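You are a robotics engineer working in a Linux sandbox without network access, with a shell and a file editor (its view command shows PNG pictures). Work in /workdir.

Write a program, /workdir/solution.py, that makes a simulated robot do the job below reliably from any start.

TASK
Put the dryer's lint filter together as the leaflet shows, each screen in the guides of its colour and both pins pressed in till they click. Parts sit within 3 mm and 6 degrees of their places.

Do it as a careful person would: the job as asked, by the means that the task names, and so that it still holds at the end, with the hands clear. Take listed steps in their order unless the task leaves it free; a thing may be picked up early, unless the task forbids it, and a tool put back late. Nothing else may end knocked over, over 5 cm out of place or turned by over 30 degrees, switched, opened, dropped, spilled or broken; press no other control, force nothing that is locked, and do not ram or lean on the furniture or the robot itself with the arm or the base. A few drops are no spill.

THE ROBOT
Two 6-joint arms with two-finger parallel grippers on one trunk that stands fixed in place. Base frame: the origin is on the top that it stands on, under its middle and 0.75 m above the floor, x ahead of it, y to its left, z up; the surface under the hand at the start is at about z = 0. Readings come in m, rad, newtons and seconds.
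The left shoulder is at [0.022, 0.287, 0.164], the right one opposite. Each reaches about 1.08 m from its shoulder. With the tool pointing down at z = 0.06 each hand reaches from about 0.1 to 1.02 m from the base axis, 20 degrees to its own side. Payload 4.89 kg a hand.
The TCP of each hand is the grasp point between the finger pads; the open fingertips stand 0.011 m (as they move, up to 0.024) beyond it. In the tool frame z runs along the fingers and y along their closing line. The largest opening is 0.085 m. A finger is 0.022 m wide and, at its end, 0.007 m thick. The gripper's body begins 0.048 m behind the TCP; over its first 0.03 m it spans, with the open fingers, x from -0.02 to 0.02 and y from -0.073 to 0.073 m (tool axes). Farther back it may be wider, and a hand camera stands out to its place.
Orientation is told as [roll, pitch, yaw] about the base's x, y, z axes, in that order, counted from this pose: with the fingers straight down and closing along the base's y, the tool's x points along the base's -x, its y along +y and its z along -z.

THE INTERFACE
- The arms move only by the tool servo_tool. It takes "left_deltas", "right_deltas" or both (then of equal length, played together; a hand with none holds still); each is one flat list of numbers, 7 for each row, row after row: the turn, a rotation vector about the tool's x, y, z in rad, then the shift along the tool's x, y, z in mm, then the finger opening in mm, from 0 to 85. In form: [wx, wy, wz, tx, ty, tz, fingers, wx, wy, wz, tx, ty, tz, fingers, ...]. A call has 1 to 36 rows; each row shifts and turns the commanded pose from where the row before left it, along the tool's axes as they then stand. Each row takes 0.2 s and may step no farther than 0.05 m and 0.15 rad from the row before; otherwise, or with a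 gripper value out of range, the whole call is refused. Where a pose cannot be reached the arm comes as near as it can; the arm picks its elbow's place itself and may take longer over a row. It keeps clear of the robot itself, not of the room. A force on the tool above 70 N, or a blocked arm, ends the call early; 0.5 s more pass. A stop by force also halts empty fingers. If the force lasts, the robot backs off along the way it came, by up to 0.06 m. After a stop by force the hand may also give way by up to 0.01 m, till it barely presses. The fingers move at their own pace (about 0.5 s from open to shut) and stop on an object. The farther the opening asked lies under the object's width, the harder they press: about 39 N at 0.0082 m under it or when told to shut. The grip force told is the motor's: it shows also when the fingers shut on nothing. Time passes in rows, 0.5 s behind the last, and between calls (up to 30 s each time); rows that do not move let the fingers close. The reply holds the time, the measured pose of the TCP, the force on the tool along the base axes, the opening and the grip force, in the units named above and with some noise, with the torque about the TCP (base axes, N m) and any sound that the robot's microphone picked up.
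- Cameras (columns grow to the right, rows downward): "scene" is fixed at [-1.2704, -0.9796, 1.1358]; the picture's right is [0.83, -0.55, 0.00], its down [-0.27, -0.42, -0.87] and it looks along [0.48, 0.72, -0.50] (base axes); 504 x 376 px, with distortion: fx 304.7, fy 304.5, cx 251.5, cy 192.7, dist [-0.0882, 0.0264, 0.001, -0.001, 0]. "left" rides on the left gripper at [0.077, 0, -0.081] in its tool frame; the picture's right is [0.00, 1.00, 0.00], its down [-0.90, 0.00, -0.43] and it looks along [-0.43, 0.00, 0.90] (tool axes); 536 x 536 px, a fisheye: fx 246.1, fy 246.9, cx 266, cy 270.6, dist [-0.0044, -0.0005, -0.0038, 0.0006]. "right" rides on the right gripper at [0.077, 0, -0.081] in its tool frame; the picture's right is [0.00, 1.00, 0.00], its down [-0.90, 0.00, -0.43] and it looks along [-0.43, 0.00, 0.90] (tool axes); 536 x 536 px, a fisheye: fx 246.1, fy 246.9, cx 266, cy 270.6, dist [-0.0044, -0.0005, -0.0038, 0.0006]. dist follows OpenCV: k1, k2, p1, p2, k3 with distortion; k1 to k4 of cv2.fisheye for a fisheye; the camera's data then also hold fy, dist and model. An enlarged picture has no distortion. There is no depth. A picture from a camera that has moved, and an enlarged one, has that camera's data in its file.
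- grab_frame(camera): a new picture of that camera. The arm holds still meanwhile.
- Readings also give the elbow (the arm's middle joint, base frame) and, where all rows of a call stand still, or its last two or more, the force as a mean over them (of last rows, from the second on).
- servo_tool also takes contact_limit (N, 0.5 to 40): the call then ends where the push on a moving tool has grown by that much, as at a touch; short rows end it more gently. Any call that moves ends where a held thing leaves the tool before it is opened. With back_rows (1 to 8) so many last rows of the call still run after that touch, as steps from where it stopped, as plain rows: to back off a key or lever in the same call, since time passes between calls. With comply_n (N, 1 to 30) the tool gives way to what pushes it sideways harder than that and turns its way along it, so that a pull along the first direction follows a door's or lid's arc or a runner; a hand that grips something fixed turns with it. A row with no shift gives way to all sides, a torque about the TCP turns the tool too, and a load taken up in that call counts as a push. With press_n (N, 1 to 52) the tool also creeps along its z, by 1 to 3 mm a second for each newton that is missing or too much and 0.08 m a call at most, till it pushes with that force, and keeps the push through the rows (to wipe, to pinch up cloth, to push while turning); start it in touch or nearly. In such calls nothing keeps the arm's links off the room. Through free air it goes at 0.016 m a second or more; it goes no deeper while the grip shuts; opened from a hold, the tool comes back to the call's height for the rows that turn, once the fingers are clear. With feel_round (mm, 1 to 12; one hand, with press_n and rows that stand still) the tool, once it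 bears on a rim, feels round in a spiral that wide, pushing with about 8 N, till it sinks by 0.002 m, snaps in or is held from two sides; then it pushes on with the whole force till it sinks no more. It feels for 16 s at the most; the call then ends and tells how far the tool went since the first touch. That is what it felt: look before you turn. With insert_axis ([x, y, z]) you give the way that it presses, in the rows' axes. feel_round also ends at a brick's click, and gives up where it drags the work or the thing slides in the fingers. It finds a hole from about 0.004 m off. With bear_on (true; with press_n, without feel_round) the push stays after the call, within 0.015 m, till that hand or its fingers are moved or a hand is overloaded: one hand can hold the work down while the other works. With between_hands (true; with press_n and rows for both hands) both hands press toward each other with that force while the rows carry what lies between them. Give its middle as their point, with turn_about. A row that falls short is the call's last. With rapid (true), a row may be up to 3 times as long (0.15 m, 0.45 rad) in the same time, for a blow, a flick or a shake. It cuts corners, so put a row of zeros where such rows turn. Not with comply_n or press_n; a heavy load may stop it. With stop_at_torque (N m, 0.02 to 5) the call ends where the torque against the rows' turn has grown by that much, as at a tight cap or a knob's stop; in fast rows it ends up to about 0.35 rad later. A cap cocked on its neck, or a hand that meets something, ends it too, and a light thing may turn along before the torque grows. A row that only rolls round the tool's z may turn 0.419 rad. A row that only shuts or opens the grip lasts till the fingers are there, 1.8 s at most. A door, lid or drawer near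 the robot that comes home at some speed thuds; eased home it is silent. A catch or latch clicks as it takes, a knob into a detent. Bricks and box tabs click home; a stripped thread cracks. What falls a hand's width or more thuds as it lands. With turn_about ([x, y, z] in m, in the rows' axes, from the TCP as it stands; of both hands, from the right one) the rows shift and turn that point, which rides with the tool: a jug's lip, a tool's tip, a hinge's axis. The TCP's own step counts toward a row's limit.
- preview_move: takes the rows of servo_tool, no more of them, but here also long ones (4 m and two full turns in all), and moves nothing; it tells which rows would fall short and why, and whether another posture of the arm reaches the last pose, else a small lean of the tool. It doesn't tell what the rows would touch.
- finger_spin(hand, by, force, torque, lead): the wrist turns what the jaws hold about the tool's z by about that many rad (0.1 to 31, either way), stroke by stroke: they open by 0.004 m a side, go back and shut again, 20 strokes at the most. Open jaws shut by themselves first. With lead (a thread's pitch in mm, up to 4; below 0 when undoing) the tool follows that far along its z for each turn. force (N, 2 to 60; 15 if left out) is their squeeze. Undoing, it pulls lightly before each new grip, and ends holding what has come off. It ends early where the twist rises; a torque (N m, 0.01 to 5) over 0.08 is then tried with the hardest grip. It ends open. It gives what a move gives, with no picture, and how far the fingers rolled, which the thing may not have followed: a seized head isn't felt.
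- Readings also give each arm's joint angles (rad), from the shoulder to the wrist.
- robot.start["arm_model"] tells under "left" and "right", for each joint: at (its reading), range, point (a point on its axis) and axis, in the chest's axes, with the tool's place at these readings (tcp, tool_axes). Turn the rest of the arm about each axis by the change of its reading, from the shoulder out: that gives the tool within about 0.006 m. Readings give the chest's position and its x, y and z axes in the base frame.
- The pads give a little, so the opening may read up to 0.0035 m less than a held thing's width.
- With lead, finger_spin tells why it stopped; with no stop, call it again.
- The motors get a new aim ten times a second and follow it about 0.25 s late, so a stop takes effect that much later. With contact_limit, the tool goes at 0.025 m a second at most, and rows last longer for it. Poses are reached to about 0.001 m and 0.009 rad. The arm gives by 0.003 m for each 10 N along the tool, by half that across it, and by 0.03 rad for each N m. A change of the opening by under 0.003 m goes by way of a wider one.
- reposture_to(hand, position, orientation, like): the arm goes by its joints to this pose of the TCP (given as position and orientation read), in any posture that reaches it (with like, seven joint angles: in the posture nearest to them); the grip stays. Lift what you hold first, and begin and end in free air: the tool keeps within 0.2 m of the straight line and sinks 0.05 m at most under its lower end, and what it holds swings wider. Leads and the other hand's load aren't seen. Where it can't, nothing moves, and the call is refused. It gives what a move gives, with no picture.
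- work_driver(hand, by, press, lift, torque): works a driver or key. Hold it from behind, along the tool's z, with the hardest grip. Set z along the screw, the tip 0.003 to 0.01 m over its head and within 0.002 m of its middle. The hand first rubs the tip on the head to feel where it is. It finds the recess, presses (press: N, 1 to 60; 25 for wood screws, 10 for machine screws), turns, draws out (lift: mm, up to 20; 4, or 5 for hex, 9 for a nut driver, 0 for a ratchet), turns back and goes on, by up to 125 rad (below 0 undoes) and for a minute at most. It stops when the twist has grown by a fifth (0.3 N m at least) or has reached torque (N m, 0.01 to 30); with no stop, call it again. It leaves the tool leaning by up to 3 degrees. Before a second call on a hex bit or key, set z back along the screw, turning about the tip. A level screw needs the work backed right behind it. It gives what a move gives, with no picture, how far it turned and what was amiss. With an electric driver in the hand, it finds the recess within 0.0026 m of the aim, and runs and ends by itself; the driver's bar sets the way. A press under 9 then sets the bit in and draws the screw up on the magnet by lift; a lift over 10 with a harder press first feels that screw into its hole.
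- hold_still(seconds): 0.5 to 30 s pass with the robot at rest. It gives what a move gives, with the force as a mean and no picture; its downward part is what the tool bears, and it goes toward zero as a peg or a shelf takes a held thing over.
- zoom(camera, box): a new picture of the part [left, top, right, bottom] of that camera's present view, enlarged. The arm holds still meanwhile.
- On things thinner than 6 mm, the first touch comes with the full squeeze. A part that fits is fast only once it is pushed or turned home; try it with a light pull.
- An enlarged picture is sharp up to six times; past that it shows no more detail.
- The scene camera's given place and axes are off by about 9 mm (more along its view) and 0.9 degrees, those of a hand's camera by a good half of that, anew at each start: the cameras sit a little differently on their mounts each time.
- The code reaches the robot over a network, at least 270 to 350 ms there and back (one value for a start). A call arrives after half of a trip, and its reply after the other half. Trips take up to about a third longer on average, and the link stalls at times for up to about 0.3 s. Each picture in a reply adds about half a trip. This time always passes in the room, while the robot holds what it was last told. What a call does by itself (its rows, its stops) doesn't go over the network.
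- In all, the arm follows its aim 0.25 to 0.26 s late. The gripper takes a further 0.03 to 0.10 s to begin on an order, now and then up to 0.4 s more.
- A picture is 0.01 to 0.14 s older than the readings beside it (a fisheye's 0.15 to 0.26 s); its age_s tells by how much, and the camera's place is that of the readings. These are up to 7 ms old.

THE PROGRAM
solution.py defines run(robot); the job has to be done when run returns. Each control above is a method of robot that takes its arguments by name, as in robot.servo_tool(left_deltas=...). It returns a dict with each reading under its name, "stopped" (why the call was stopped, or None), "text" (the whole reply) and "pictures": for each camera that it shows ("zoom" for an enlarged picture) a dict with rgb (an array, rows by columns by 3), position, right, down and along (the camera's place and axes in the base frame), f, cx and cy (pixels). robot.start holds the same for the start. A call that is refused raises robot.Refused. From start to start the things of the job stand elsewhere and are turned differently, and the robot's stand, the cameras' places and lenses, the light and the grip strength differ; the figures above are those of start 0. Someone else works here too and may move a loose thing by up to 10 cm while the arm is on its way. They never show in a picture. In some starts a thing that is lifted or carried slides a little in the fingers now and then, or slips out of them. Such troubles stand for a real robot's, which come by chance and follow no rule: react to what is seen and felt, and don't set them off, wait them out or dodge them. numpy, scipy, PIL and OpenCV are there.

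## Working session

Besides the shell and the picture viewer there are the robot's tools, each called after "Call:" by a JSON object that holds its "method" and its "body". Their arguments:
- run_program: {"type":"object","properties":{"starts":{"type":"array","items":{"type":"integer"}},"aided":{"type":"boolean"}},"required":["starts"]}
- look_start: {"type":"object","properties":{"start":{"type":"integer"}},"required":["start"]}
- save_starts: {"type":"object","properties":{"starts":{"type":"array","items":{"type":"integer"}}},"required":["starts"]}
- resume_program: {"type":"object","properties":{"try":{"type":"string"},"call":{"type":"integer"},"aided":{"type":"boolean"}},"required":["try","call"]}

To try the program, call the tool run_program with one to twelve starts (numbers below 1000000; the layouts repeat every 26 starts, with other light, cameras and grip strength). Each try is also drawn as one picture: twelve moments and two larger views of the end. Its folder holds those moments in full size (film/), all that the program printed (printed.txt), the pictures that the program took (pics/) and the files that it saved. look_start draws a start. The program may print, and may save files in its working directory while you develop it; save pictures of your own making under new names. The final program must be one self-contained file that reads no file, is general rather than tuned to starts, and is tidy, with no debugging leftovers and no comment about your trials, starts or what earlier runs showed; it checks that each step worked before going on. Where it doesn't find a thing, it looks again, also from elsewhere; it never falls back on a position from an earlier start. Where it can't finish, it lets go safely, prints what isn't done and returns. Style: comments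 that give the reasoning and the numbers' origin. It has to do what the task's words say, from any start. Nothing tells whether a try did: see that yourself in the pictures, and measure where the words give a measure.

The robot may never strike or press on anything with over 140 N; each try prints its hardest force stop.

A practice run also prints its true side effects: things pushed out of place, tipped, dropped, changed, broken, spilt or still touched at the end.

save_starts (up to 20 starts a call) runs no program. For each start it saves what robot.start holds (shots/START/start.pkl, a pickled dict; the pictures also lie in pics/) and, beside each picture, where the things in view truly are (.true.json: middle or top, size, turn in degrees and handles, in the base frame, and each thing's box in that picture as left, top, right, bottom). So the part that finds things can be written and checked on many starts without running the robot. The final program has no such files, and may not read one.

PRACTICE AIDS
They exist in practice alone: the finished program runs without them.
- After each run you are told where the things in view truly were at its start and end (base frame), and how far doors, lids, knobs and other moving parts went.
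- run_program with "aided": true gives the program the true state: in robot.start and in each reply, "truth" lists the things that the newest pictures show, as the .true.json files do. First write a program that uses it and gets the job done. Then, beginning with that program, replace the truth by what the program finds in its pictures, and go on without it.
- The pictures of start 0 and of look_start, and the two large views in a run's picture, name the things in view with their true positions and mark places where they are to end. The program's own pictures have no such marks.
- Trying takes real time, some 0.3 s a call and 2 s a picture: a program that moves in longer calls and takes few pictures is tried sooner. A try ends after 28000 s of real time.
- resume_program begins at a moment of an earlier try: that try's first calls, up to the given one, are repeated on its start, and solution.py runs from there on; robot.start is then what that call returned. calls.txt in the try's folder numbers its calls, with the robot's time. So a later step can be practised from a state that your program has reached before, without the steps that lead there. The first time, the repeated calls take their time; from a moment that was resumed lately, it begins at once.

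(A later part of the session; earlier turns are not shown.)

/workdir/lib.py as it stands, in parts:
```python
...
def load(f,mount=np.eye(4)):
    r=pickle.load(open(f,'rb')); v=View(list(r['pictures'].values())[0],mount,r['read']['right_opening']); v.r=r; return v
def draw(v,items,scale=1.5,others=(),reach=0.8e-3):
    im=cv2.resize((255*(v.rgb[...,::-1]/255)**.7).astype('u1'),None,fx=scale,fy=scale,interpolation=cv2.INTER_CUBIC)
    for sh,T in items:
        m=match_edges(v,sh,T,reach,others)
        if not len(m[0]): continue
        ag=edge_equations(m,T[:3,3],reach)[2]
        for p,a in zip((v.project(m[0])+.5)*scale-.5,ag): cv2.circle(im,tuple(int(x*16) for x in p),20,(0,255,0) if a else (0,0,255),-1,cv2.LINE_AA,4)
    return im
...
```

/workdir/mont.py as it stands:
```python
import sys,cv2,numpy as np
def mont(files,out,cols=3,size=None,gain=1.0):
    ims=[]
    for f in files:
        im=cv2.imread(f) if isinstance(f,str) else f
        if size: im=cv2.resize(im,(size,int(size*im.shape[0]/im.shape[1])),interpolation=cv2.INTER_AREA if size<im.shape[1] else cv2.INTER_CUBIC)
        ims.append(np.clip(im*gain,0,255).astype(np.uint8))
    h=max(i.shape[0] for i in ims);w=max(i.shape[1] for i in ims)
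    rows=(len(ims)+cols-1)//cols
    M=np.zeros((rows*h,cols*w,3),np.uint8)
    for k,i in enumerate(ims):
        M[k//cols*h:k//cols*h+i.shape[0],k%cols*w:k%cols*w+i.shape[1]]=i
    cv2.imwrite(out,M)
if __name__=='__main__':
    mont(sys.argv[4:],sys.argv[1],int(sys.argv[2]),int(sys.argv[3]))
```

Call:
{"method": "run_program", "body": {"starts": [3,15,19,21,24,12], "aided": true}}

```text
start 3: the program ran to its end; ended at 29 s after 26 calls; force stops 0; side effects: none; picture: runs/006_start3/film.png
truly, at the start (base frame, m): filter housing middle [0.225, -0.029, 0.026], turned -14.0 degrees; orange mesh screen middle [0.365, 0.148, 0.039], turned -90.0 degrees; green mesh screen middle [0.365, 0.258, 0.039], turned -90.0 degrees; purple mesh screen middle [0.365, 0.203, 0.039], turned -90.0 degrees; filter foam block middle [0.502, 0.253, 0.03], turned 72.0 degrees; filter foam block middle [0.155, 0.288, 0.012], turned 131.0 degrees; seal frame middle [0.245, -0.295, 0.023], turned -87.0 degrees; filter cover middle [0.375, -0.288, 0.032], turned -87.0 degrees; locking pin middle [0.425, -0.009, 0.02], turned 26.0 degrees; locking pin middle [0.154, 0.119, 0.02], turned 107.0 degrees; small spray bottle trigger middle [0.57, 0.769, 0.18], turned to -0.0 degrees (shut 0.0, open 20.0); small spray bottle middle [0.58, 0.74, 0.112], turned -70.0 degrees; cream trolley middle [0.488, 0.475, 0.382], turned -90.0 degrees; lint roller middle [0.34, 0.67, 0.026], turned -6.0 degrees; lint filter leaflet middle [0.56, -0.032, 0.133], turned -90.0 degrees; iron plug middle [0.738, 0.84, 0.18], turned -90.0 degrees
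truly, at the end (base frame, m): filter housing middle [0.225, -0.029, 0.026], turned -14.0 degrees; orange mesh screen middle [0.365, 0.148, 0.039], turned -90.0 degrees; green mesh screen middle [0.365, 0.258, 0.039], turned -90.0 degrees; purple mesh screen middle [0.365, 0.203, 0.039], turned -90.0 degrees; filter foam block middle [0.502, 0.253, 0.03], turned 72.0 degrees; filter foam block middle [0.155, 0.288, 0.012], turned 131.0 degrees; seal frame middle [0.245, -0.295, 0.023], turned -87.0 degrees; filter cover middle [0.375, -0.288, 0.032], turned -87.0 degrees; locking pin middle [0.425, -0.009, 0.02], turned 26.0 degrees; locking pin middle [0.154, 0.119, 0.02], turned 107.0 degrees; lint filter parts board middle [0.31, 0.203, 0.017], turned -90.0 degrees; cream trolley middle [0.492, 0.451, 0.382], turned -84.0 degrees; top white drawer unit drawer middle [0.169, -0.22, -0.111], slid to 0.0 (shut 0.0, open 0.475); lint filter fittings board middle [0.309, -0.291, 0.01], turned -87.0 degrees; lint filter leaflet middle [0.56, -0.032, 0.133], turned -90.0 degrees; trolley castor middle [0.325, 0.344, 0.028], turned to -75.2 degrees (shut 0.0, open 360.0)
truly, parts that move: small spray bottle trigger turns from 0 (shut) to 20 (open) degrees: -0 at the start, -0 to -0 on the way, -0 at the end; trolley castor turns from 0 (shut) to 360 (open) degrees: -75.2 at the start, -75.2 to -42.3 on the way, -75.2 at the end; trolley wheel turns from 0 (shut) to 360 (open) degrees: -154.6 at the start, -154.6 to -154.6 on the way, -154.6 at the end; top white drawer unit drawer slides from 0 (shut) to 475 (open) mm: 0 at the start, 0 to 0 on the way, 0 at the end
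[-0.877  0.002  0.     1.761  1.763  1.571 -0.877] [-0.878  0.002  0.     1.761  1.763  1.571 -0.878] 0.4250008248613628 0.3919676492044038 -0.13404891839026428 0.10002904437903386 0.2420782239480444
[0.301 0.14  0.    1.395 1.534 1.571 0.301] [0.302 0.14  0.    1.396 1.534 1.571 0.302] 0.4249847632655238 0.39199201501082714 0.1339762704392493 0.10007127162227794 0.24211251757887475
park stopped in row 11 (left hand): the arm was blocked (hand on something outside); the commanded pose is now the measured one [-0.881 -0.063  0.     1.11   1.037  1.569 -0.881]
go [ 0.33  -0.129  0.3  ] True [0.1 1.8 0.5 0.  2.  0. ] None 6.5
go [ 0.34  -0.029  0.3  ] True [-0.2 -2.5  0.2  2.   0.   0. ] None 9.6
go [0.3   0.171 0.28 ] True [-0.1 -1.  -2.8  2.8 -0.5 -2. ] None 13.9
go [ 0.255 -0.056  0.14 ] True [ 0.6  0.5  1.7 -8.4 -1.9  2.4] None 18.3
go [ 0.199 -0.06   0.14 ] True [-0.3  0.8  0.8  6.   4.1  0.3] None 22.8
go [0.178 0.008 0.14 ] True [-0.1  0.5  0.2 -2.8 -0.3  0.4] None 27.4

start 15: the program ran to its end; ended at 32 s after 26 calls; force stops 0; side effects: none; picture: runs/006_start15/film.png
truly, at the start (base frame, m): filter housing middle [0.271, 0.005, 0.026], turned -97.0 degrees; orange mesh screen middle [0.388, 0.186, 0.039], turned -91.0 degrees; green mesh screen middle [0.39, 0.296, 0.039], turned -91.0 degrees; purple mesh screen middle [0.389, 0.241, 0.039], turned -91.0 degrees; filter foam block middle [0.257, 0.373, 0.012], turned -110.0 degrees; filter foam block middle [0.232, 0.188, 0.038], turned 129.0 degrees; seal frame middle [0.25, -0.27, 0.023], turned -92.0 degrees; filter cover middle [0.449, -0.314, 0.031], turned 6.0 degrees; locking pin middle [0.149, 0.26, 0.02], turned 160.0 degrees; locking pin middle [0.41, 0.334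, 0.02], turned 10.0 degrees; lint filter leaflet middle [0.56, 0.018, 0.133], turned -90.0 degrees; trolley castor middle [0.307, 0.433, 0.028], turned to 0.0 degrees (shut 0.0, open 360.0); lint filter parts board middle [0.334, 0.242, 0.017], turned -91.0 degrees; trolley wheel middle [0.302, 0.433, 0.015], turned to 0.0 degrees (shut 0.0, open 360.0); cream trolley middle [0.488, 0.525, 0.382], turned -90.0 degrees; trolley castor middle [0.307, 0.617, 0.028], turned to 0.0 degrees (shut 0.0, open 360.0)
truly, at the end (base frame, m): filter housing middle [0.271, 0.005, 0.026], turned -97.0 degrees; orange mesh screen middle [0.388, 0.186, 0.039], turned -91.0 degrees; green mesh screen middle [0.39, 0.296, 0.039], turned -91.0 degrees; purple mesh screen middle [0.389, 0.241, 0.039], turned -91.0 degrees; filter foam block middle [0.257, 0.373, 0.012], turned -110.0 degrees; filter foam block middle [0.232, 0.188, 0.038], turned 129.0 degrees; seal frame middle [0.25, -0.27, 0.023], turned -92.0 degrees; filter cover middle [0.449, -0.314, 0.031], turned 6.0 degrees; locking pin middle [0.149, 0.26, 0.02], turned 160.0 degrees; locking pin middle [0.41, 0.334, 0.02], turned 10.0 degrees; lint filter parts board middle [0.334, 0.242, 0.017], turned -91.0 degrees; lint filter leaflet middle [0.56, 0.018, 0.133], turned -90.0 degrees; top white drawer unit drawer middle [0.169, -0.17, -0.111], slid to 0.0 (shut 0.0, open 0.475); lint filter fittings board middle [0.314, -0.272, 0.01], turned -92.0 degrees; cream trolley middle [0.488, 0.525, 0.382], turned -90.0 degrees; trolley castor middle [0.307, 0.433, 0.028], turned to 0.0 degrees (shut 0.0, open 360.0)
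truly, parts that move: trolley castor turns from 0 (shut) to 360 (open) degrees: 0 at the start, 0 to 0 on the way, 0 at the end; trolley wheel turns from 0 (shut) to 360 (open) degrees: 0 at the start, 0 to 0 on the way, 0 at the end; trolley castor turns from 0 (shut) to 360 (open) degrees: 0 at the start, 0 to 0 on the way, 0 at the end; trolley castor turns from 0 (shut) to 360 (open) degrees: 0 at the start, 0 to 0 on the way, 0 at the end; top white drawer unit drawer slides from 0 (shut) to 475 (open) mm: 0 at the start, 0 to 0 on the way, 0 at the end; second white drawer unit drawer slides from 0 (shut) to 475 (open) mm: 0 at the start, 0 to 0 on the way, 0 at the end
[-0.052 -0.786  0.     2.174  1.388  1.573 -0.052] [-0.052 -0.787  0.     2.175  1.389  1.573 -0.052] 0.424985906126777 0.39205700476304994 -0.13396061416249042 0.09998365429371665 0.2419775144538841
[0.426 0.286 0.    1.406 1.693 1.569 0.426] [0.428 0.286 0.    1.405 1.691 1.569 0.428] 0.4250649939995563 0.39200882857846764 0.13402808288815715 0.10001546422986494 0.24197306463635626
park stopped in row 13 (left hand): the arm was blocked; the commanded pose is now the measured one [-0.047 -0.173  0.     0.89   0.731  1.573 -0.049]
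go [ 0.33  -0.046  0.3  ] True [-1.7 -0.6  0.3 -2.   2.  -0. ] None 6.6
go [0.34  0.005 0.3  ] True [ 0.3  0.3 -0.3  4.  -0.   2. ] None 9.8
go [0.3   0.205 0.28 ] True [ 2.1 -2.1  0.8  3.1 -2.7 -2. ] None 14.8
go [ 0.299 -0.023  0.14 ] True [-1.4  1.4  1.  -4.2  1.4  0.7] None 19.6
go [ 0.243 -0.024  0.14 ] True [ 1.5  0.7 -0.6 -3.6  3.5  1.7] None 24.6
go [0.226 0.045 0.14 ] True [ 0.3 -0.4 -0.7  8.7 -3.8 -0.3] None 29.6

start 19: the program ran to its end; ended at 29 s after 26 calls; force stops 0; side effects: none; picture: runs/006_start19/film.png
truly, at the start (base frame, m): filter housing middle [0.242, -0.019, 0.026], turned -166.0 degrees; orange mesh screen middle [0.327, 0.197, 0.039], turned -88.0 degrees; green mesh screen middle [0.323, 0.307, 0.039], turned -88.0 degrees; purple mesh screen middle [0.325, 0.252, 0.039], turned -88.0 degrees; filter foam block middle [0.208, 0.311, 0.038], turned -88.0 degrees; filter foam block middle [0.131, 0.123, 0.03], turned 9.0 degrees; seal frame middle [0.194, -0.251, 0.023], turned -90.0 degrees; filter cover middle [0.324, -0.25, 0.032], turned -90.0 degrees; locking pin middle [0.084, 0.087, 0.02], turned 4.0 degrees; locking pin middle [0.103, 0.211, 0.02], turned 154.0 degrees; lint filter leaflet middle [0.51, 0.015, 0.133], turned -89.0 degrees; cream trolley middle [0.361, 0.646, 0.382], turned -95.0 degrees; lint filter parts board middle [0.27, 0.25, 0.017], turned -88.0 degrees; lint filter fittings board middle [0.258, -0.251, 0.01], turned -90.0 degrees; toy panda middle [0.635, 0.272, 0.05], turned -119.0 degrees; yellow toy chick middle [0.616, 0.341, 0.025], turned -84.0 degrees
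truly, at the end (base frame, m): filter housing middle [0.242, -0.019, 0.026], turned -166.0 degrees; orange mesh screen middle [0.327, 0.197, 0.039], turned -88.0 degrees; green mesh screen middle [0.323, 0.307, 0.039], turned -88.0 degrees; purple mesh screen middle [0.325, 0.252, 0.039], turned -88.0 degrees; filter foam block middle [0.208, 0.311, 0.038], turned -88.0 degrees; filter foam block middle [0.131, 0.123, 0.03], turned 9.0 degrees; seal frame middle [0.194, -0.251, 0.023], turned -90.0 degrees; filter cover middle [0.324, -0.25, 0.032], turned -90.0 degrees; locking pin middle [0.084, 0.087, 0.02], turned 4.0 degrees; locking pin middle [0.103, 0.211, 0.02], turned 154.0 degrees; lint filter parts board middle [0.27, 0.25, 0.017], turned -88.0 degrees; lint filter fittings board middle [0.258, -0.251, 0.01], turned -90.0 degrees; lint filter leaflet middle [0.51, 0.015, 0.133], turned -89.0 degrees; top white drawer unit drawer middle [0.119, -0.17, -0.111], slid to 0.0 (shut 0.0, open 0.475); cream trolley middle [0.361, 0.646, 0.382], turned -95.0 degrees; second white drawer unit drawer middle [0.119, -0.17, -0.241], slid to 0.0 (shut 0.0, open 0.475)
truly, parts that move: top white drawer unit drawer slides from 0 (shut) to 475 (open) mm: 0 at the start, 0 to 0 on the way, 0 at the end; second white drawer unit drawer slides from 0 (shut) to 475 (open) mm: 0 at the start, 0 to 0 on the way, 0 at the end
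[-0.128 -0.522  0.     1.911  1.389  1.571 -0.128] [-0.129 -0.522  0.     1.911  1.389  1.571 -0.129] 0.42504125861940556 0.39204918727358523 -0.1339564505462325 0.09999375261448408 0.2420888067158882
[0.455 0.086 0.    1.675 1.761 1.571 0.455] [0.456 0.086 0.    1.676 1.761 1.571 0.456] 0.42506141337478326 0.3920611233795858 0.133992998921824 0.10001489741621014 0.2420626915899762
park stopped in row 9 (left hand): the arm was blocked (hand on something outside); the commanded pose is now the measured one [-0.129 -0.276  0.     1.241  0.962  1.571 -0.131]
go [ 0.33 -0.07  0.3 ] True [ 0.9  1.1 -1.7  0.   2.   0. ] None 4.9
go [ 0.34  -0.019  0.3  ] True [0.  1.4 1.3 0.  0.  0. ] None 7.9
go [0.3   0.181 0.28 ] True [-1.6 -4.  -1.5  5.6 -1.  -2. ] None 12.8
go [ 0.271 -0.046  0.14 ] True [ 2.1  0.6  5.1 -7.8  1.9  5.6] None 17.5
go [ 0.215 -0.049  0.14 ] True [-0.5  2.  -1.2  1.5 -1.3 -1.4] None 22.3
go [0.196 0.02  0.14 ] True [ 0.5 -1.4  0.3  3.6 -0.4 -2.4] None 27.1

start 21: the program ran to its end; ended at 35 s after 26 calls; force stops 0; side effects: none; picture: runs/006_start21/film.png
truly, at the start (base frame, m): filter housing middle [0.32, 0.026, 0.026], turned -149.0 degrees; orange mesh screen middle [0.37, 0.19, 0.039], turned -93.0 degrees; green mesh screen middle [0.376, 0.3, 0.039], turned -93.0 degrees; purple mesh screen middle [0.373, 0.245, 0.039], turned -93.0 degrees; filter foam block middle [0.119, 0.16, 0.03], turned -58.0 degrees; filter foam block middle [0.169, 0.329, 0.012], turned 1.0 degrees; seal frame middle [0.253, -0.269, 0.023], turned -89.0 degrees; filter cover middle [0.383, -0.267, 0.032], turned -89.0 degrees; locking pin middle [0.149, 0.014, 0.02], turned -9.0 degrees; locking pin middle [0.135, 0.233, 0.02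], turned -158.0 degrees; lint filter parts board middle [0.318, 0.248, 0.017], turned -93.0 degrees; lint filter leaflet middle [0.56, 0.018, 0.133], turned -90.0 degrees; trolley castor middle [0.307, 0.433, 0.028], turned to 0.0 degrees (shut 0.0, open 360.0); trolley wheel middle [0.302, 0.433, 0.015], turned to 0.0 degrees (shut 0.0, open 360.0); cream trolley middle [0.488, 0.525, 0.382], turned -90.0 degrees; lint filter fittings board middle [0.317, -0.268, 0.01], turned -89.0 degrees
truly, at the end (base frame, m): filter housing middle [0.32, 0.026, 0.026], turned -149.0 degrees; orange mesh screen middle [0.37, 0.19, 0.039], turned -93.0 degrees; green mesh screen middle [0.376, 0.3, 0.039], turned -93.0 degrees; purple mesh screen middle [0.373, 0.245, 0.039], turned -93.0 degrees; filter foam block middle [0.119, 0.16, 0.03], turned -58.0 degrees; filter foam block middle [0.169, 0.329, 0.012], turned 1.0 degrees; seal frame middle [0.253, -0.269, 0.023], turned -89.0 degrees; filter cover middle [0.383, -0.267, 0.032], turned -89.0 degrees; locking pin middle [0.149, 0.014, 0.02], turned -9.0 degrees; locking pin middle [0.135, 0.233, 0.02], turned -158.0 degrees; lint filter parts board middle [0.318, 0.248, 0.017], turned -93.0 degrees; lint filter leaflet middle [0.56, 0.018, 0.133], turned -90.0 degrees; top white drawer unit drawer middle [0.169, -0.17, -0.111], slid to 0.0 (shut 0.0, open 0.475); lint filter fittings board middle [0.317, -0.268, 0.01], turned -89.0 degrees; trolley castor middle [0.307, 0.433, 0.028], turned to 0.0 degrees (shut 0.0, open 360.0); trolley wheel middle [0.302, 0.433, 0.015], turned to 0.0 degrees (shut 0.0, open 360.0)
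truly, parts that move: trolley castor turns from 0 (shut) to 360 (open) degrees: 0 at the start, 0 to 0 on the way, 0 at the end; trolley wheel turns from 0 (shut) to 360 (open) degrees: 0 at the start, 0 to 0 on the way, 0 at the end; top white drawer unit drawer slides from 0 (shut) to 475 (open) mm: 0 at the start, 0 to 0 on the way, 0 at the end; second white drawer unit drawer slides from 0 (shut) to 475 (open) mm: 0 at the start, 0 to 0 on the way, 0 at the end
[ 0.297 -0.394  0.     2.016  1.624  1.571  0.297] [ 0.297 -0.393  0.     2.014  1.623  1.571  0.297] 0.42501928452216925 0.3920355695718682 -0.13401192396055014 0.1000188851380668 0.24199791263104078
[0.277 0.111 0.    1.458 1.569 1.571 0.277] [0.276 0.112 0.    1.457 1.569 1.571 0.276] 0.4250423109574941 0.39198730776852947 0.1339843760039802 0.10005183119733219 0.242
park None [ 2.194 -0.058  0.     0.66   0.606  1.571  0.293]
go [ 0.33  -0.144  0.3  ] True [0.4 1.9 0.4 0.  0.  0. ] None 10.3
go [0.34  0.026 0.3  ] True [ 0.3 -3.4 -1.1  2.   0.   0. ] None 14.1
go [0.3   0.226 0.28 ] True [ 0.8  0.4  1.2  3.6  0.  -0. ] None 18.6
go [ 0.346 -0.004  0.14 ] True [ -1.2   1.    0.1 -10.1  -2.1   3.1] None 23.6
go [ 0.291 -0.001  0.14 ] True [ 0.4 -0.7  0.3  1.5  1.4 -1.9] None 28.3
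go [0.278 0.069 0.14 ] True [ 0.2  0.5  1.4  6.4 -0.8  1.1] None 33.0

start 24: the program ran to its end; ended at 31 s after 24 calls; force stops 0; side effects: none; picture: runs/006_start24/film.png
truly, at the start (base frame, m): filter housing middle [0.278, -0.376, 0.026], turned -49.0 degrees; orange mesh screen middle [0.365, -0.202, 0.039], turned -90.0 degrees; green mesh screen middle [0.365, -0.092, 0.039], turned -90.0 degrees; purple mesh screen middle [0.365, -0.147, 0.039], turned -90.0 degrees; filter foam block middle [0.09, -0.077, 0.03], turned -49.0 degrees; filter foam block middle [0.026, -0.256, 0.03], turned -166.0 degrees; seal frame middle [0.261, -0.654, 0.023], turned -90.0 degrees; filter cover middle [0.391, -0.654, 0.032], turned -90.0 degrees; locking pin middle [0.449, -0.061, 0.02], turned 67.0 degrees; small spray bottle trigger middle [0.57, 0.419, 0.18], turned to -0.0 degrees (shut 0.0, open 20.0); iron plug middle [0.738, 0.49, 0.18], turned -90.0 degrees; small spray bottle middle [0.58, 0.39, 0.112], turned -70.0 degrees; lint filter leaflet middle [0.56, -0.382, 0.133], turned -90.0 degrees; iron cord middle [0.696, 0.539, 0.036]; pen pot middle [0.67, 0.31, 0.049], turned -90.0 degrees; iron heat dial middle [0.625, 0.735, 0.084], turned to 0.0 degrees (shut 0.0, open 270.0)
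truly, at the end (base frame, m): filter housing middle [0.278, -0.376, 0.026], turned -49.0 degrees; orange mesh screen middle [0.365, -0.202, 0.039], turned -90.0 degrees; green mesh screen middle [0.365, -0.092, 0.039], turned -90.0 degrees; purple mesh screen middle [0.365, -0.147, 0.039], turned -90.0 degrees; filter foam block middle [0.09, -0.077, 0.03], turned -49.0 degrees; filter foam block middle [0.026, -0.256, 0.03], turned -166.0 degrees; seal frame middle [0.261, -0.654, 0.023], turned -90.0 degrees; filter cover middle [0.391, -0.654, 0.032], turned -90.0 degrees; locking pin middle [0.194, -0.129, 0.012], turned 72.0 degrees; locking pin middle [0.449, -0.061, 0.02], turned 67.0 degrees; lint filter parts board middle [0.31, -0.147, 0.017], turned -90.0 degrees; lint filter leaflet middle [0.56, -0.382, 0.133], turned -90.0 degrees; lint filter fittings board middle [0.325, -0.654, 0.01], turned -90.0 degrees; trolley wheel middle [0.292, 0.032, 0.015], turned to 31.9 degrees (shut 0.0, open 360.0); small spray bottle trigger middle [0.57, 0.419, 0.18], turned to -0.0 degrees (shut 0.0, open 20.0); top white drawer unit drawer middle [0.169, -0.57, -0.111], slid to 0.0 (shut 0.0, open 0.475)
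truly, parts that move: small spray bottle trigger turns from 0 (shut) to 20 (open) degrees: -0 at the start, -0 to -0 on the way, -0 at the end; iron heat dial turns from 0 (shut) to 270 (open) degrees: 0 at the start, 0 to 0 on the way, 0 at the end; trolley castor turns from 0 (shut) to 360 (open) degrees: 10.9 at the start, -10.2 to 10.9 on the way, -10.2 at the end; trolley wheel turns from 0 (shut) to 360 (open) degrees: 37.1 at the start, 31.9 to 37.1 on the way, 31.9 at the end; top white drawer unit drawer slides from 0 (shut) to 475 (open) mm: 0 at the start, 0 to 0 on the way, 0 at the end
[-0.358  0.141  0.     1.611  1.752  1.571 -0.358] [-0.358  0.14   0.     1.613  1.752  1.571 -0.358] 0.4249803066312356 0.3919921682539643 -0.13394923875276077 0.10001959200225176 0.2420187351598127
[0.007 0.255 0.    1.473 1.728 1.571 0.007] [0.007 0.255 0.    1.473 1.728 1.571 0.007] 0.425018305395209 0.39203165115273386 0.1340417809897136 0.09995604854300334 0.24211006757889925
park stopped in row 11 (left hand): the arm was blocked (forearm on something outside); the commanded pose is now the measured one [-0.358  0.005  0.     1.031  1.037  1.571 -0.358]
go [ 0.33  -0.282  0.3  ] True [ 0.5  0.2 -0.5  0.   2.   0. ] None 7.1
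go [ 0.34  -0.376  0.3  ] True [-0.7  0.4  0.4 -2.   0.   0. ] None 10.2
go [ 0.3   -0.176  0.28 ] True [-0.1 -0.8 -0.1  3.9 -2.2  1. ] None 15.0
go [ 0.273 -0.416  0.14 ] True [-0.6  0.5  0.1  0.3  2.  -3.4] None 21.3
go [ 0.238 -0.372  0.14 ] False [-3.5200e+01  4.4200e+01  1.0000e-01 -1.4000e+00  1.7000e+00  1.5966e+03] None 21.3
go [ 0.282 -0.316  0.14 ] True [-0.1 -0.3  0.7 -0.1 -2.   3.6] None 28.8

start 12: the program ran to its end; ended at 31 s after 26 calls; force stops 0; side effects: none; picture: runs/006_start12/film.png
truly, at the start (base frame, m): filter housing middle [0.31, -0.029, 0.026], turned -172.0 degrees; orange mesh screen middle [0.368, 0.155, 0.039], turned -87.0 degrees; green mesh screen middle [0.362, 0.265, 0.039], turned -87.0 degrees; purple mesh screen middle [0.365, 0.21, 0.039], turned -87.0 degrees; filter foam block middle [0.264, 0.298, 0.037], turned 42.0 degrees; filter foam block middle [0.088, 0.158, 0.03], turned -49.0 degrees; seal frame middle [0.252, -0.326, 0.023], turned -87.0 degrees; filter cover middle [0.382, -0.32, 0.032], turned -87.0 degrees; locking pin middle [0.14, -0.097, 0.02], turned 175.0 degrees; locking pin middle [0.143, -0.017, 0.02], turned 155.0 degrees; lint filter leaflet middle [0.56, -0.032, 0.133], turned -90.0 degrees; cream trolley middle [0.488, 0.475, 0.382], turned -90.0 degrees; lint filter parts board middle [0.31, 0.207, 0.017], turned -87.0 degrees; lint filter fittings board middle [0.316, -0.323, 0.01], turned -87.0 degrees; trolley castor middle [0.307, 0.383, 0.028], turned to 0.0 degrees (shut 0.0, open 360.0); trolley wheel middle [0.302, 0.383, 0.015], turned to 0.0 degrees (shut 0.0, open 360.0)
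truly, at the end (base frame, m): filter housing middle [0.31, -0.029, 0.026], turned -172.0 degrees; orange mesh screen middle [0.368, 0.155, 0.039], turned -87.0 degrees; green mesh screen middle [0.362, 0.265, 0.039], turned -87.0 degrees; purple mesh screen middle [0.365, 0.21, 0.039], turned -87.0 degrees; filter foam block middle [0.264, 0.298, 0.037], turned 42.0 degrees; filter foam block middle [0.088, 0.158, 0.03], turned -49.0 degrees; seal frame middle [0.252, -0.326, 0.023], turned -87.0 degrees; filter cover middle [0.382, -0.32, 0.032], turned -87.0 degrees; locking pin middle [0.14, -0.097, 0.02], turned 175.0 degrees; locking pin middle [0.143, -0.017, 0.02], turned 155.0 degrees; lint filter parts board middle [0.31, 0.207, 0.017], turned -87.0 degrees; lint filter leaflet middle [0.56, -0.032, 0.133], turned -90.0 degrees; top white drawer unit drawer middle [0.169, -0.22, -0.111], slid to 0.0 (shut 0.0, open 0.475); lint filter fittings board middle [0.316, -0.323, 0.01], turned -87.0 degrees; trolley castor middle [0.307, 0.383, 0.028], turned to 0.0 degrees (shut 0.0, open 360.0); trolley wheel middle [0.302, 0.383, 0.015], turned to 0.0 degrees (shut 0.0, open 360.0)
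truly, parts that move: trolley castor turns from 0 (shut) to 360 (open) degrees: 0 at the start, 0 to 0 on the way, 0 at the end; trolley wheel turns from 0 (shut) to 360 (open) degrees: 0 at the start, 0 to 0 on the way, 0 at the end; top white drawer unit drawer slides from 0 (shut) to 475 (open) mm: 0 at the start, 0 to 0 on the way, 0 at the end; second white drawer unit drawer slides from 0 (shut) to 475 (open) mm: 0 at the start, 0 to 0 on the way, 0 at the end
[ 0.387 -0.277  0.     1.762  1.485  1.571  0.387] [ 0.386  0.197  0.     1.309  4.646 -1.571 -2.756] 0.425098090358112 0.39193613920501646 -0.13404014356376048 0.0999380980590646 0.24201303757986956
[0.254 0.101 0.    1.636 1.737 1.571 0.254] [0.255 0.101 0.    1.635 1.737 1.571 0.255] 0.4250763702915134 0.39197340470016595 0.13399419546835073 0.09994860426594798 0.24201219793781698
park stopped in row 13 (left hand): the arm was blocked (hand on something outside); the commanded pose is now the measured one [ 0.387  0.129  0.     1.11   3.435 -0.583 -2.71 ]
go [ 0.33  -0.157  0.3  ] True [-0.8  0.   0.2  0.   2.   0. ] None 6.9
go [ 0.34  -0.029  0.3  ] True [ 0.5 -0.4  0.1  1.   0.   0. ] None 10.3
go [0.3   0.171 0.28 ] True [ 0.6 -0.7 -1.2  2.8 -4.1  1. ] None 15.0
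go [ 0.335 -0.06   0.14 ] True [-1.1 -0.2  1.4 -3.1  3.9  2.9] None 20.1
go [ 0.279 -0.055  0.14 ] True [ 0.1  0.2 -0.1  3.2 -3.8 -5.1] None 24.8
go [0.27  0.016 0.14 ] True [ 0.1  0.4 -0.1 -3.5  0.9 -0.1] None 29.5
```

Call:
{"method": "save_starts", "body": {"starts": [38,50,29,41,45,48,1012,2024,3003,4015,5019,6022,777,888,999,12345]}}

```text
shots/38: start.pkl, pics/000_scene.true.json, pics/000_right.true.json, pics/000_left.true.json
shots/50: start.pkl, pics/000_scene.true.json, pics/000_right.true.json, pics/000_left.true.json
shots/29: start.pkl, pics/000_scene.true.json, pics/000_right.true.json, pics/000_left.true.json
shots/41: start.pkl, pics/000_scene.true.json, pics/000_right.true.json, pics/000_left.true.json
shots/45: start.pkl, pics/000_scene.true.json, pics/000_right.true.json, pics/000_left.true.json
shots/48: start.pkl, pics/000_scene.true.json, pics/000_right.true.json, pics/000_left.true.json
shots/1012: start.pkl, pics/000_scene.true.json, pics/000_right.true.json, pics/000_left.true.json
shots/2024: start.pkl, pics/000_scene.true.json, pics/000_right.true.json, pics/000_left.true.json
shots/3003: start.pkl, pics/000_scene.true.json, pics/000_right.true.json, pics/000_left.true.json
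shots/4015: start.pkl, pics/000_scene.true.json, pics/000_right.true.json, pics/000_left.true.json
shots/5019: start.pkl, pics/000_scene.true.json, pics/000_right.true.json, pics/000_left.true.json
shots/6022: start.pkl, pics/000_scene.true.json, pics/000_right.true.json, pics/000_left.true.json
shots/777: start.pkl, pics/000_scene.true.json, pics/000_right.true.json, pics/000_left.true.json
shots/888: start.pkl, pics/000_scene.true.json, pics/000_right.true.json, pics/000_left.true.json
shots/999: start.pkl, pics/000_scene.true.json, pics/000_right.true.json, pics/000_left.true.json
shots/12345: start.pkl, pics/000_scene.true.json, pics/000_right.true.json, pics/000_left.true.json
```

```bash
cd /workdir; python3 - <<'E'
import json,glob,pickle,os
for s in sorted(map(int,os.listdir('shots')),key=lambda s:(s%26,s)):
    st=pickle.load(open(f'shots/{s}/start.pkl','rb'))
    th={}
    for f in glob.glob(f'shots/{s}/pics/*.true.json'):
        for t in json.load(open(f))['things']: th[(t['name'],tuple(t['centre']))]=t
    print(s%26,s,[round(x,2) for x in st['left_joint angles']],st['right_joint angles'][5],[k[1][:2] for k in sorted(th) if 'foam' in k[0] or 'hous' in k[0]],st['pictures']['right']['f'])
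E
python3 - <<'E'
from lib import *
mont([draw(load(f),[],1) for f in sorted(glob.glob('runs/006_*/scene.pkl'))],'v/a.png',3,430)
E
```

```text
0 0 [0.28, -0.42, 0.0, 1.93, 1.51, 1.57, 0.28] 1.569 [(0.142, 0.272), (0.383, 0.085), (0.186, 0.017)] 246.1
1 1 [0.03, -0.67, 0.0, 2.0, 1.32, 1.57, 0.03] 1.571 [(0.077, 0.161), (0.182, 0.058), (0.319, 0.026)] 246.1
1 5019 [-0.04, -0.78, 0.0, 2.18, 1.41, 1.57, -0.04] 1.569 [(0.077, 0.161), (0.182, 0.058), (0.319, 0.026)] 246.1
2 2 [0.34, -0.34, 0.0, 1.83, 1.49, 1.57, 0.34] 1.571 [(0.089, 0.278), (0.226, 0.121), (0.227, -0.019)] 246.1
3 3 [-0.88, 0.0, 0.0, 1.76, 1.76, 1.57, -0.88] 1.571 [(0.155, 0.288), (0.502, 0.253), (0.225, -0.029)] 246.1
3 29 [-0.88, 0.0, 0.0, 1.76, 1.76, 1.57, -0.88] 1.571 [(0.155, 0.288), (0.502, 0.253), (0.225, -0.029)] 246.1
4 4 [0.24, -0.45, 0.0, 1.88, 1.43, 1.57, 0.24] 1.571 [(0.05, 0.15), (0.319, 0.148), (0.272, -0.004)] 246.1
4 888 [0.27, -0.42, 0.0, 2.08, 1.66, 1.57, 0.27] 1.571 [(0.05, 0.15), (0.319, 0.148), (0.272, -0.004)] 246.1
5 5 [0.1, -0.61, 0.0, 1.95, 1.35, 1.57, 0.1] 1.571 [(0.025, 0.188), (0.265, 0.321), (0.22, 0.013)] 246.1
6 6 [0.15, -0.57, 0.0, 2.16, 1.6, 1.57, 0.15] 1.571 [(0.161, 0.175), (0.284, 0.335), (0.29, 0.018)] 246.1
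7 7 [0.14, -0.58, 0.0, 2.03, 1.45, 1.57, 0.14] 1.571 [(0.169, 0.292), (0.202, 0.194), (0.22, -0.055)] 246.1
8 8 [0.36, -0.31, 0.0, 1.98, 1.67, 1.57, 0.36] 1.571 [(0.206, 0.226), (0.388, 0.132), (0.183, 0.017)] 246.1
9 9 [-0.88, 0.0, 0.0, 1.76, 1.76, 1.57, -0.88] 1.571 [(0.05, 0.183), (0.271, 0.245), (0.226, -0.045)] 246.1
10 10 [0.23, -0.47, 0.0, 2.0, 1.52, 1.57, 0.23] 1.571 [(0.12, 0.155), (0.149, 0.228), (0.264, 0.001)] 246.1
11 11 [0.37, -0.3, 0.0, 1.97, 1.67, 1.57, 0.37] 1.571 [(0.276, 0.243), (0.383, 0.132), (0.282, 0.011)] 246.1
11 999 [0.23, -0.48, 0.0, 2.01, 1.53, 1.57, 0.23] 1.571 [(0.276, 0.243), (0.383, 0.132), (0.282, 0.011)] 246.1
11 4015 [0.31, -0.37, 0.0, 1.83, 1.46, 1.57, 0.31] 1.571 [(0.276, 0.243), (0.383, 0.132), (0.282, 0.011)] 246.1
12 12 [0.39, 0.2, 0.0, 1.31, 4.65, -1.57, -2.76] 1.571 [(0.088, 0.158), (0.264, 0.298), (0.31, -0.029)] 246.1
12 38 [-2.07, -1.45, 0.0, 1.42, -0.03, 1.57, -2.07] 1.569 [(0.088, 0.158), (0.264, 0.298), (0.31, -0.029)] 246.1
13 13 [0.18, -0.53, 0.0, 1.99, 1.46, 1.57, 0.18] 1.571 [(0.145, 0.212), (0.452, 0.347), (0.289, 0.008)] 246.1
13 3003 [0.12, -0.61, 0.0, 2.05, 1.44, 1.57, 0.12] 1.571 [(0.145, 0.212), (0.452, 0.347), (0.289, 0.008)] 246.1
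14 14 [0.18, -0.53, 0.0, 2.17, 1.64, 1.57, 0.18] 1.571 [(0.08, 0.184), (0.25, 0.197), (0.279, 0.024)] 246.1
15 15 [-0.05, -0.79, 0.0, 2.17, 1.39, 1.57, -0.05] 1.569 [(0.232, 0.188), (0.257, 0.373), (0.271, 0.005)] 246.1
15 41 [0.1, -0.63, 0.0, 2.22, 1.59, 1.57, 0.1] 1.569 [(0.232, 0.188), (0.257, 0.373), (0.271, 0.005)] 246.1
16 16 [0.21, -0.48, 0.0, 1.9, 1.42, 1.57, 0.21] 1.569 [(0.131, 0.074), (0.178, -0.043), (0.289, 0.016)] 246.1
16 6022 [0.35, -0.32, 0.0, 1.8, 1.48, 1.57, 0.35] 1.571 [(0.131, 0.074), (0.178, -0.043), (0.289, 0.016)] 246.1
17 17 [0.16, -0.54, 0.0, 1.92, 1.38, 1.57, 0.16] 1.571 [(0.145, 0.191), (0.468, 0.303), (0.289, 0.033)] 246.1
18 18 [0.36, -0.32, 0.0, 1.96, 1.64, 1.57, 0.36] 1.571 [(0.12, 0.135), (0.187, -0.042), (0.29, 0.018)] 246.1
19 19 [-0.13, -0.52, 0.0, 1.91, 1.39, 1.57, -0.13] 1.571 [(0.131, 0.123), (0.208, 0.311), (0.242, -0.019)] 246.1
19 45 [-0.13, -0.53, 0.0, 1.94, 1.42, 1.57, -0.13] 1.571 [(0.131, 0.123), (0.208, 0.311), (0.242, -0.019)] 246.1
20 20 [0.33, -0.36, 0.0, 1.92, 1.56, 1.57, 0.33] 1.571 [(0.25, 0.317), (0.472, 0.287), (0.312, -0.044)] 246.1
21 21 [0.3, -0.39, 0.0, 2.01, 1.62, 1.57, 0.3] 1.571 [(0.119, 0.16), (0.169, 0.329), (0.32, 0.026)] 246.1
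21 12345 [0.28, -0.41, 0.0, 2.05, 1.64, 1.57, 0.28] 1.571 [(0.119, 0.16), (0.169, 0.329), (0.32, 0.026)] 246.1
22 22 [-0.88, 0.0, 0.0, 1.76, 1.76, 1.57, -0.88] 1.571 [(0.158, 0.289), (0.259, 0.102), (0.281, -0.065)] 246.1
22 48 [-0.88, 0.0, 0.0, 1.76, 1.76, 1.57, -0.88] 1.569 [(0.158, 0.289), (0.259, 0.102), (0.281, -0.065)] 246.1
22 2024 [0.17, -0.55, 0.0, 2.15, 1.6, 1.57, 0.17] 1.571 [(0.158, 0.289), (0.259, 0.102), (0.281, -0.065)] 246.1
23 23 [0.21, -0.5, 0.0, 2.02, 1.52, 1.57, 0.21] 1.569 [(0.131, 0.259), (0.232, 0.152), (0.21, -0.035)] 246.1
23 777 [0.14, -0.56, 0.0, 1.94, 1.37, 1.57, 0.14] 1.569 [(0.131, 0.259), (0.232, 0.152), (0.21, -0.035)] 246.1
24 24 [-0.36, 0.14, 0.0, 1.61, 1.75, 1.57, -0.36] 1.571 [(0.026, -0.256), (0.09, -0.077), (0.278, -0.376)] 246.1
24 50 [-0.36, 0.14, 0.0, 1.61, 1.75, 1.57, -0.36] 1.571 [(0.026, -0.256), (0.09, -0.077), (0.278, -0.376)] 246.1
24 1012 [-0.36, 0.14, 0.0, 1.61, 1.75, 1.57, -0.36] 1.571 [(0.026, -0.256), (0.09, -0.077), (0.278, -0.376)] 246.1
25 25 [-0.16, -0.57, 0.0, 2.18, 1.61, 1.57, -0.16] 1.571 [(0.04, 0.247), (0.257, 0.22), (0.274, 0.016)] 246.1
```

View /workdir/v/a.png

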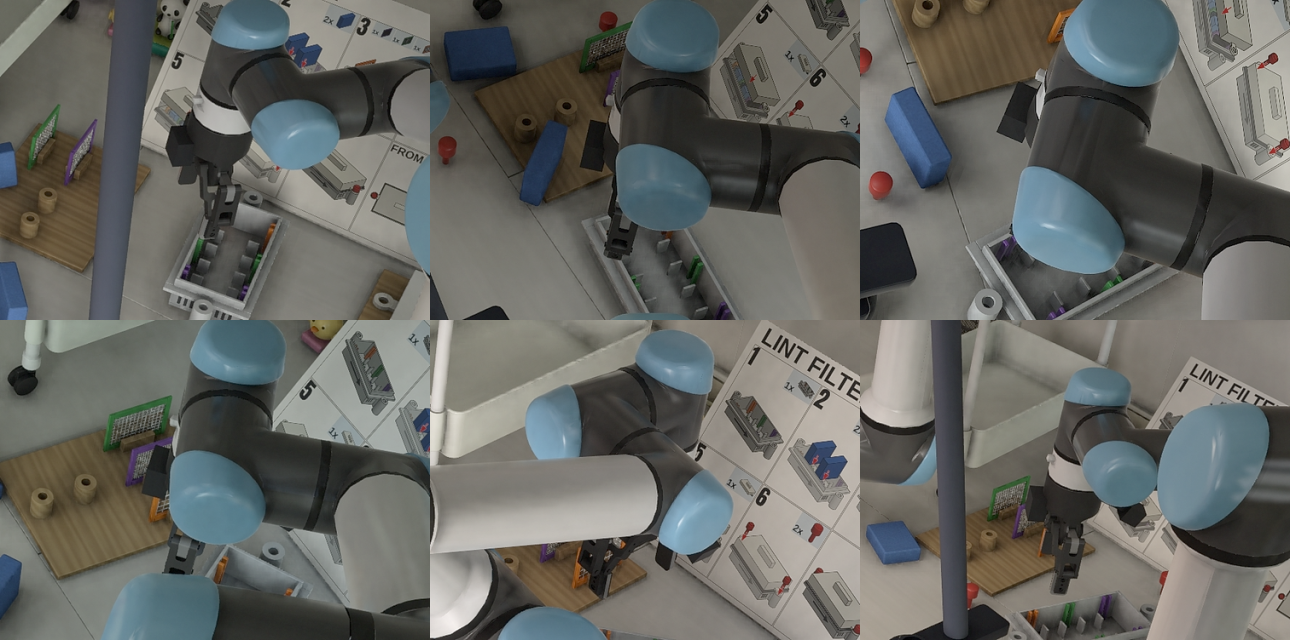

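```bash
cd /workdir; python3 - <<'E'
from lib import *
fs=[f'runs/006_start{s}/{n}.pkl' for s in (24,15,21) for n in ('fish1','tile0','tile1','tile2')]
mont([draw(load(f),[],1) for f in fs],'v/a.png',4,400)
print([load(f).focal[0] for f in fs])
print([t for t in load('runs/006_start24/fish2.pkl').r['truth'] if 'pin' in t['name']])
E
```

```text
[np.float64(246.1), np.float64(237.8), np.float64(309.1), np.float64(238.0), np.float64(246.1), np.float64(237.9), np.float64(309.1), np.float64(237.8), np.float64(246.1), np.float64(238.0), np.float64(309.7), np.float64(237.8)]
[{'name': 'locking pin', 'centre': [0.194, -0.129, 0.012], 'size': [0.021, 0.021, 0.04], 'yaw': 72.0, 'tilt': 95, 'foot_top_z': [-0.005, 0.028]}, {'name': 'locking pin', 'centre': [0.449, -0.061, 0.02], 'size': [0.021, 0.021, 0.04], 'yaw': 67.0, 'tilt': 0, 'foot_top_z': [0.0, 0.04]}]
```

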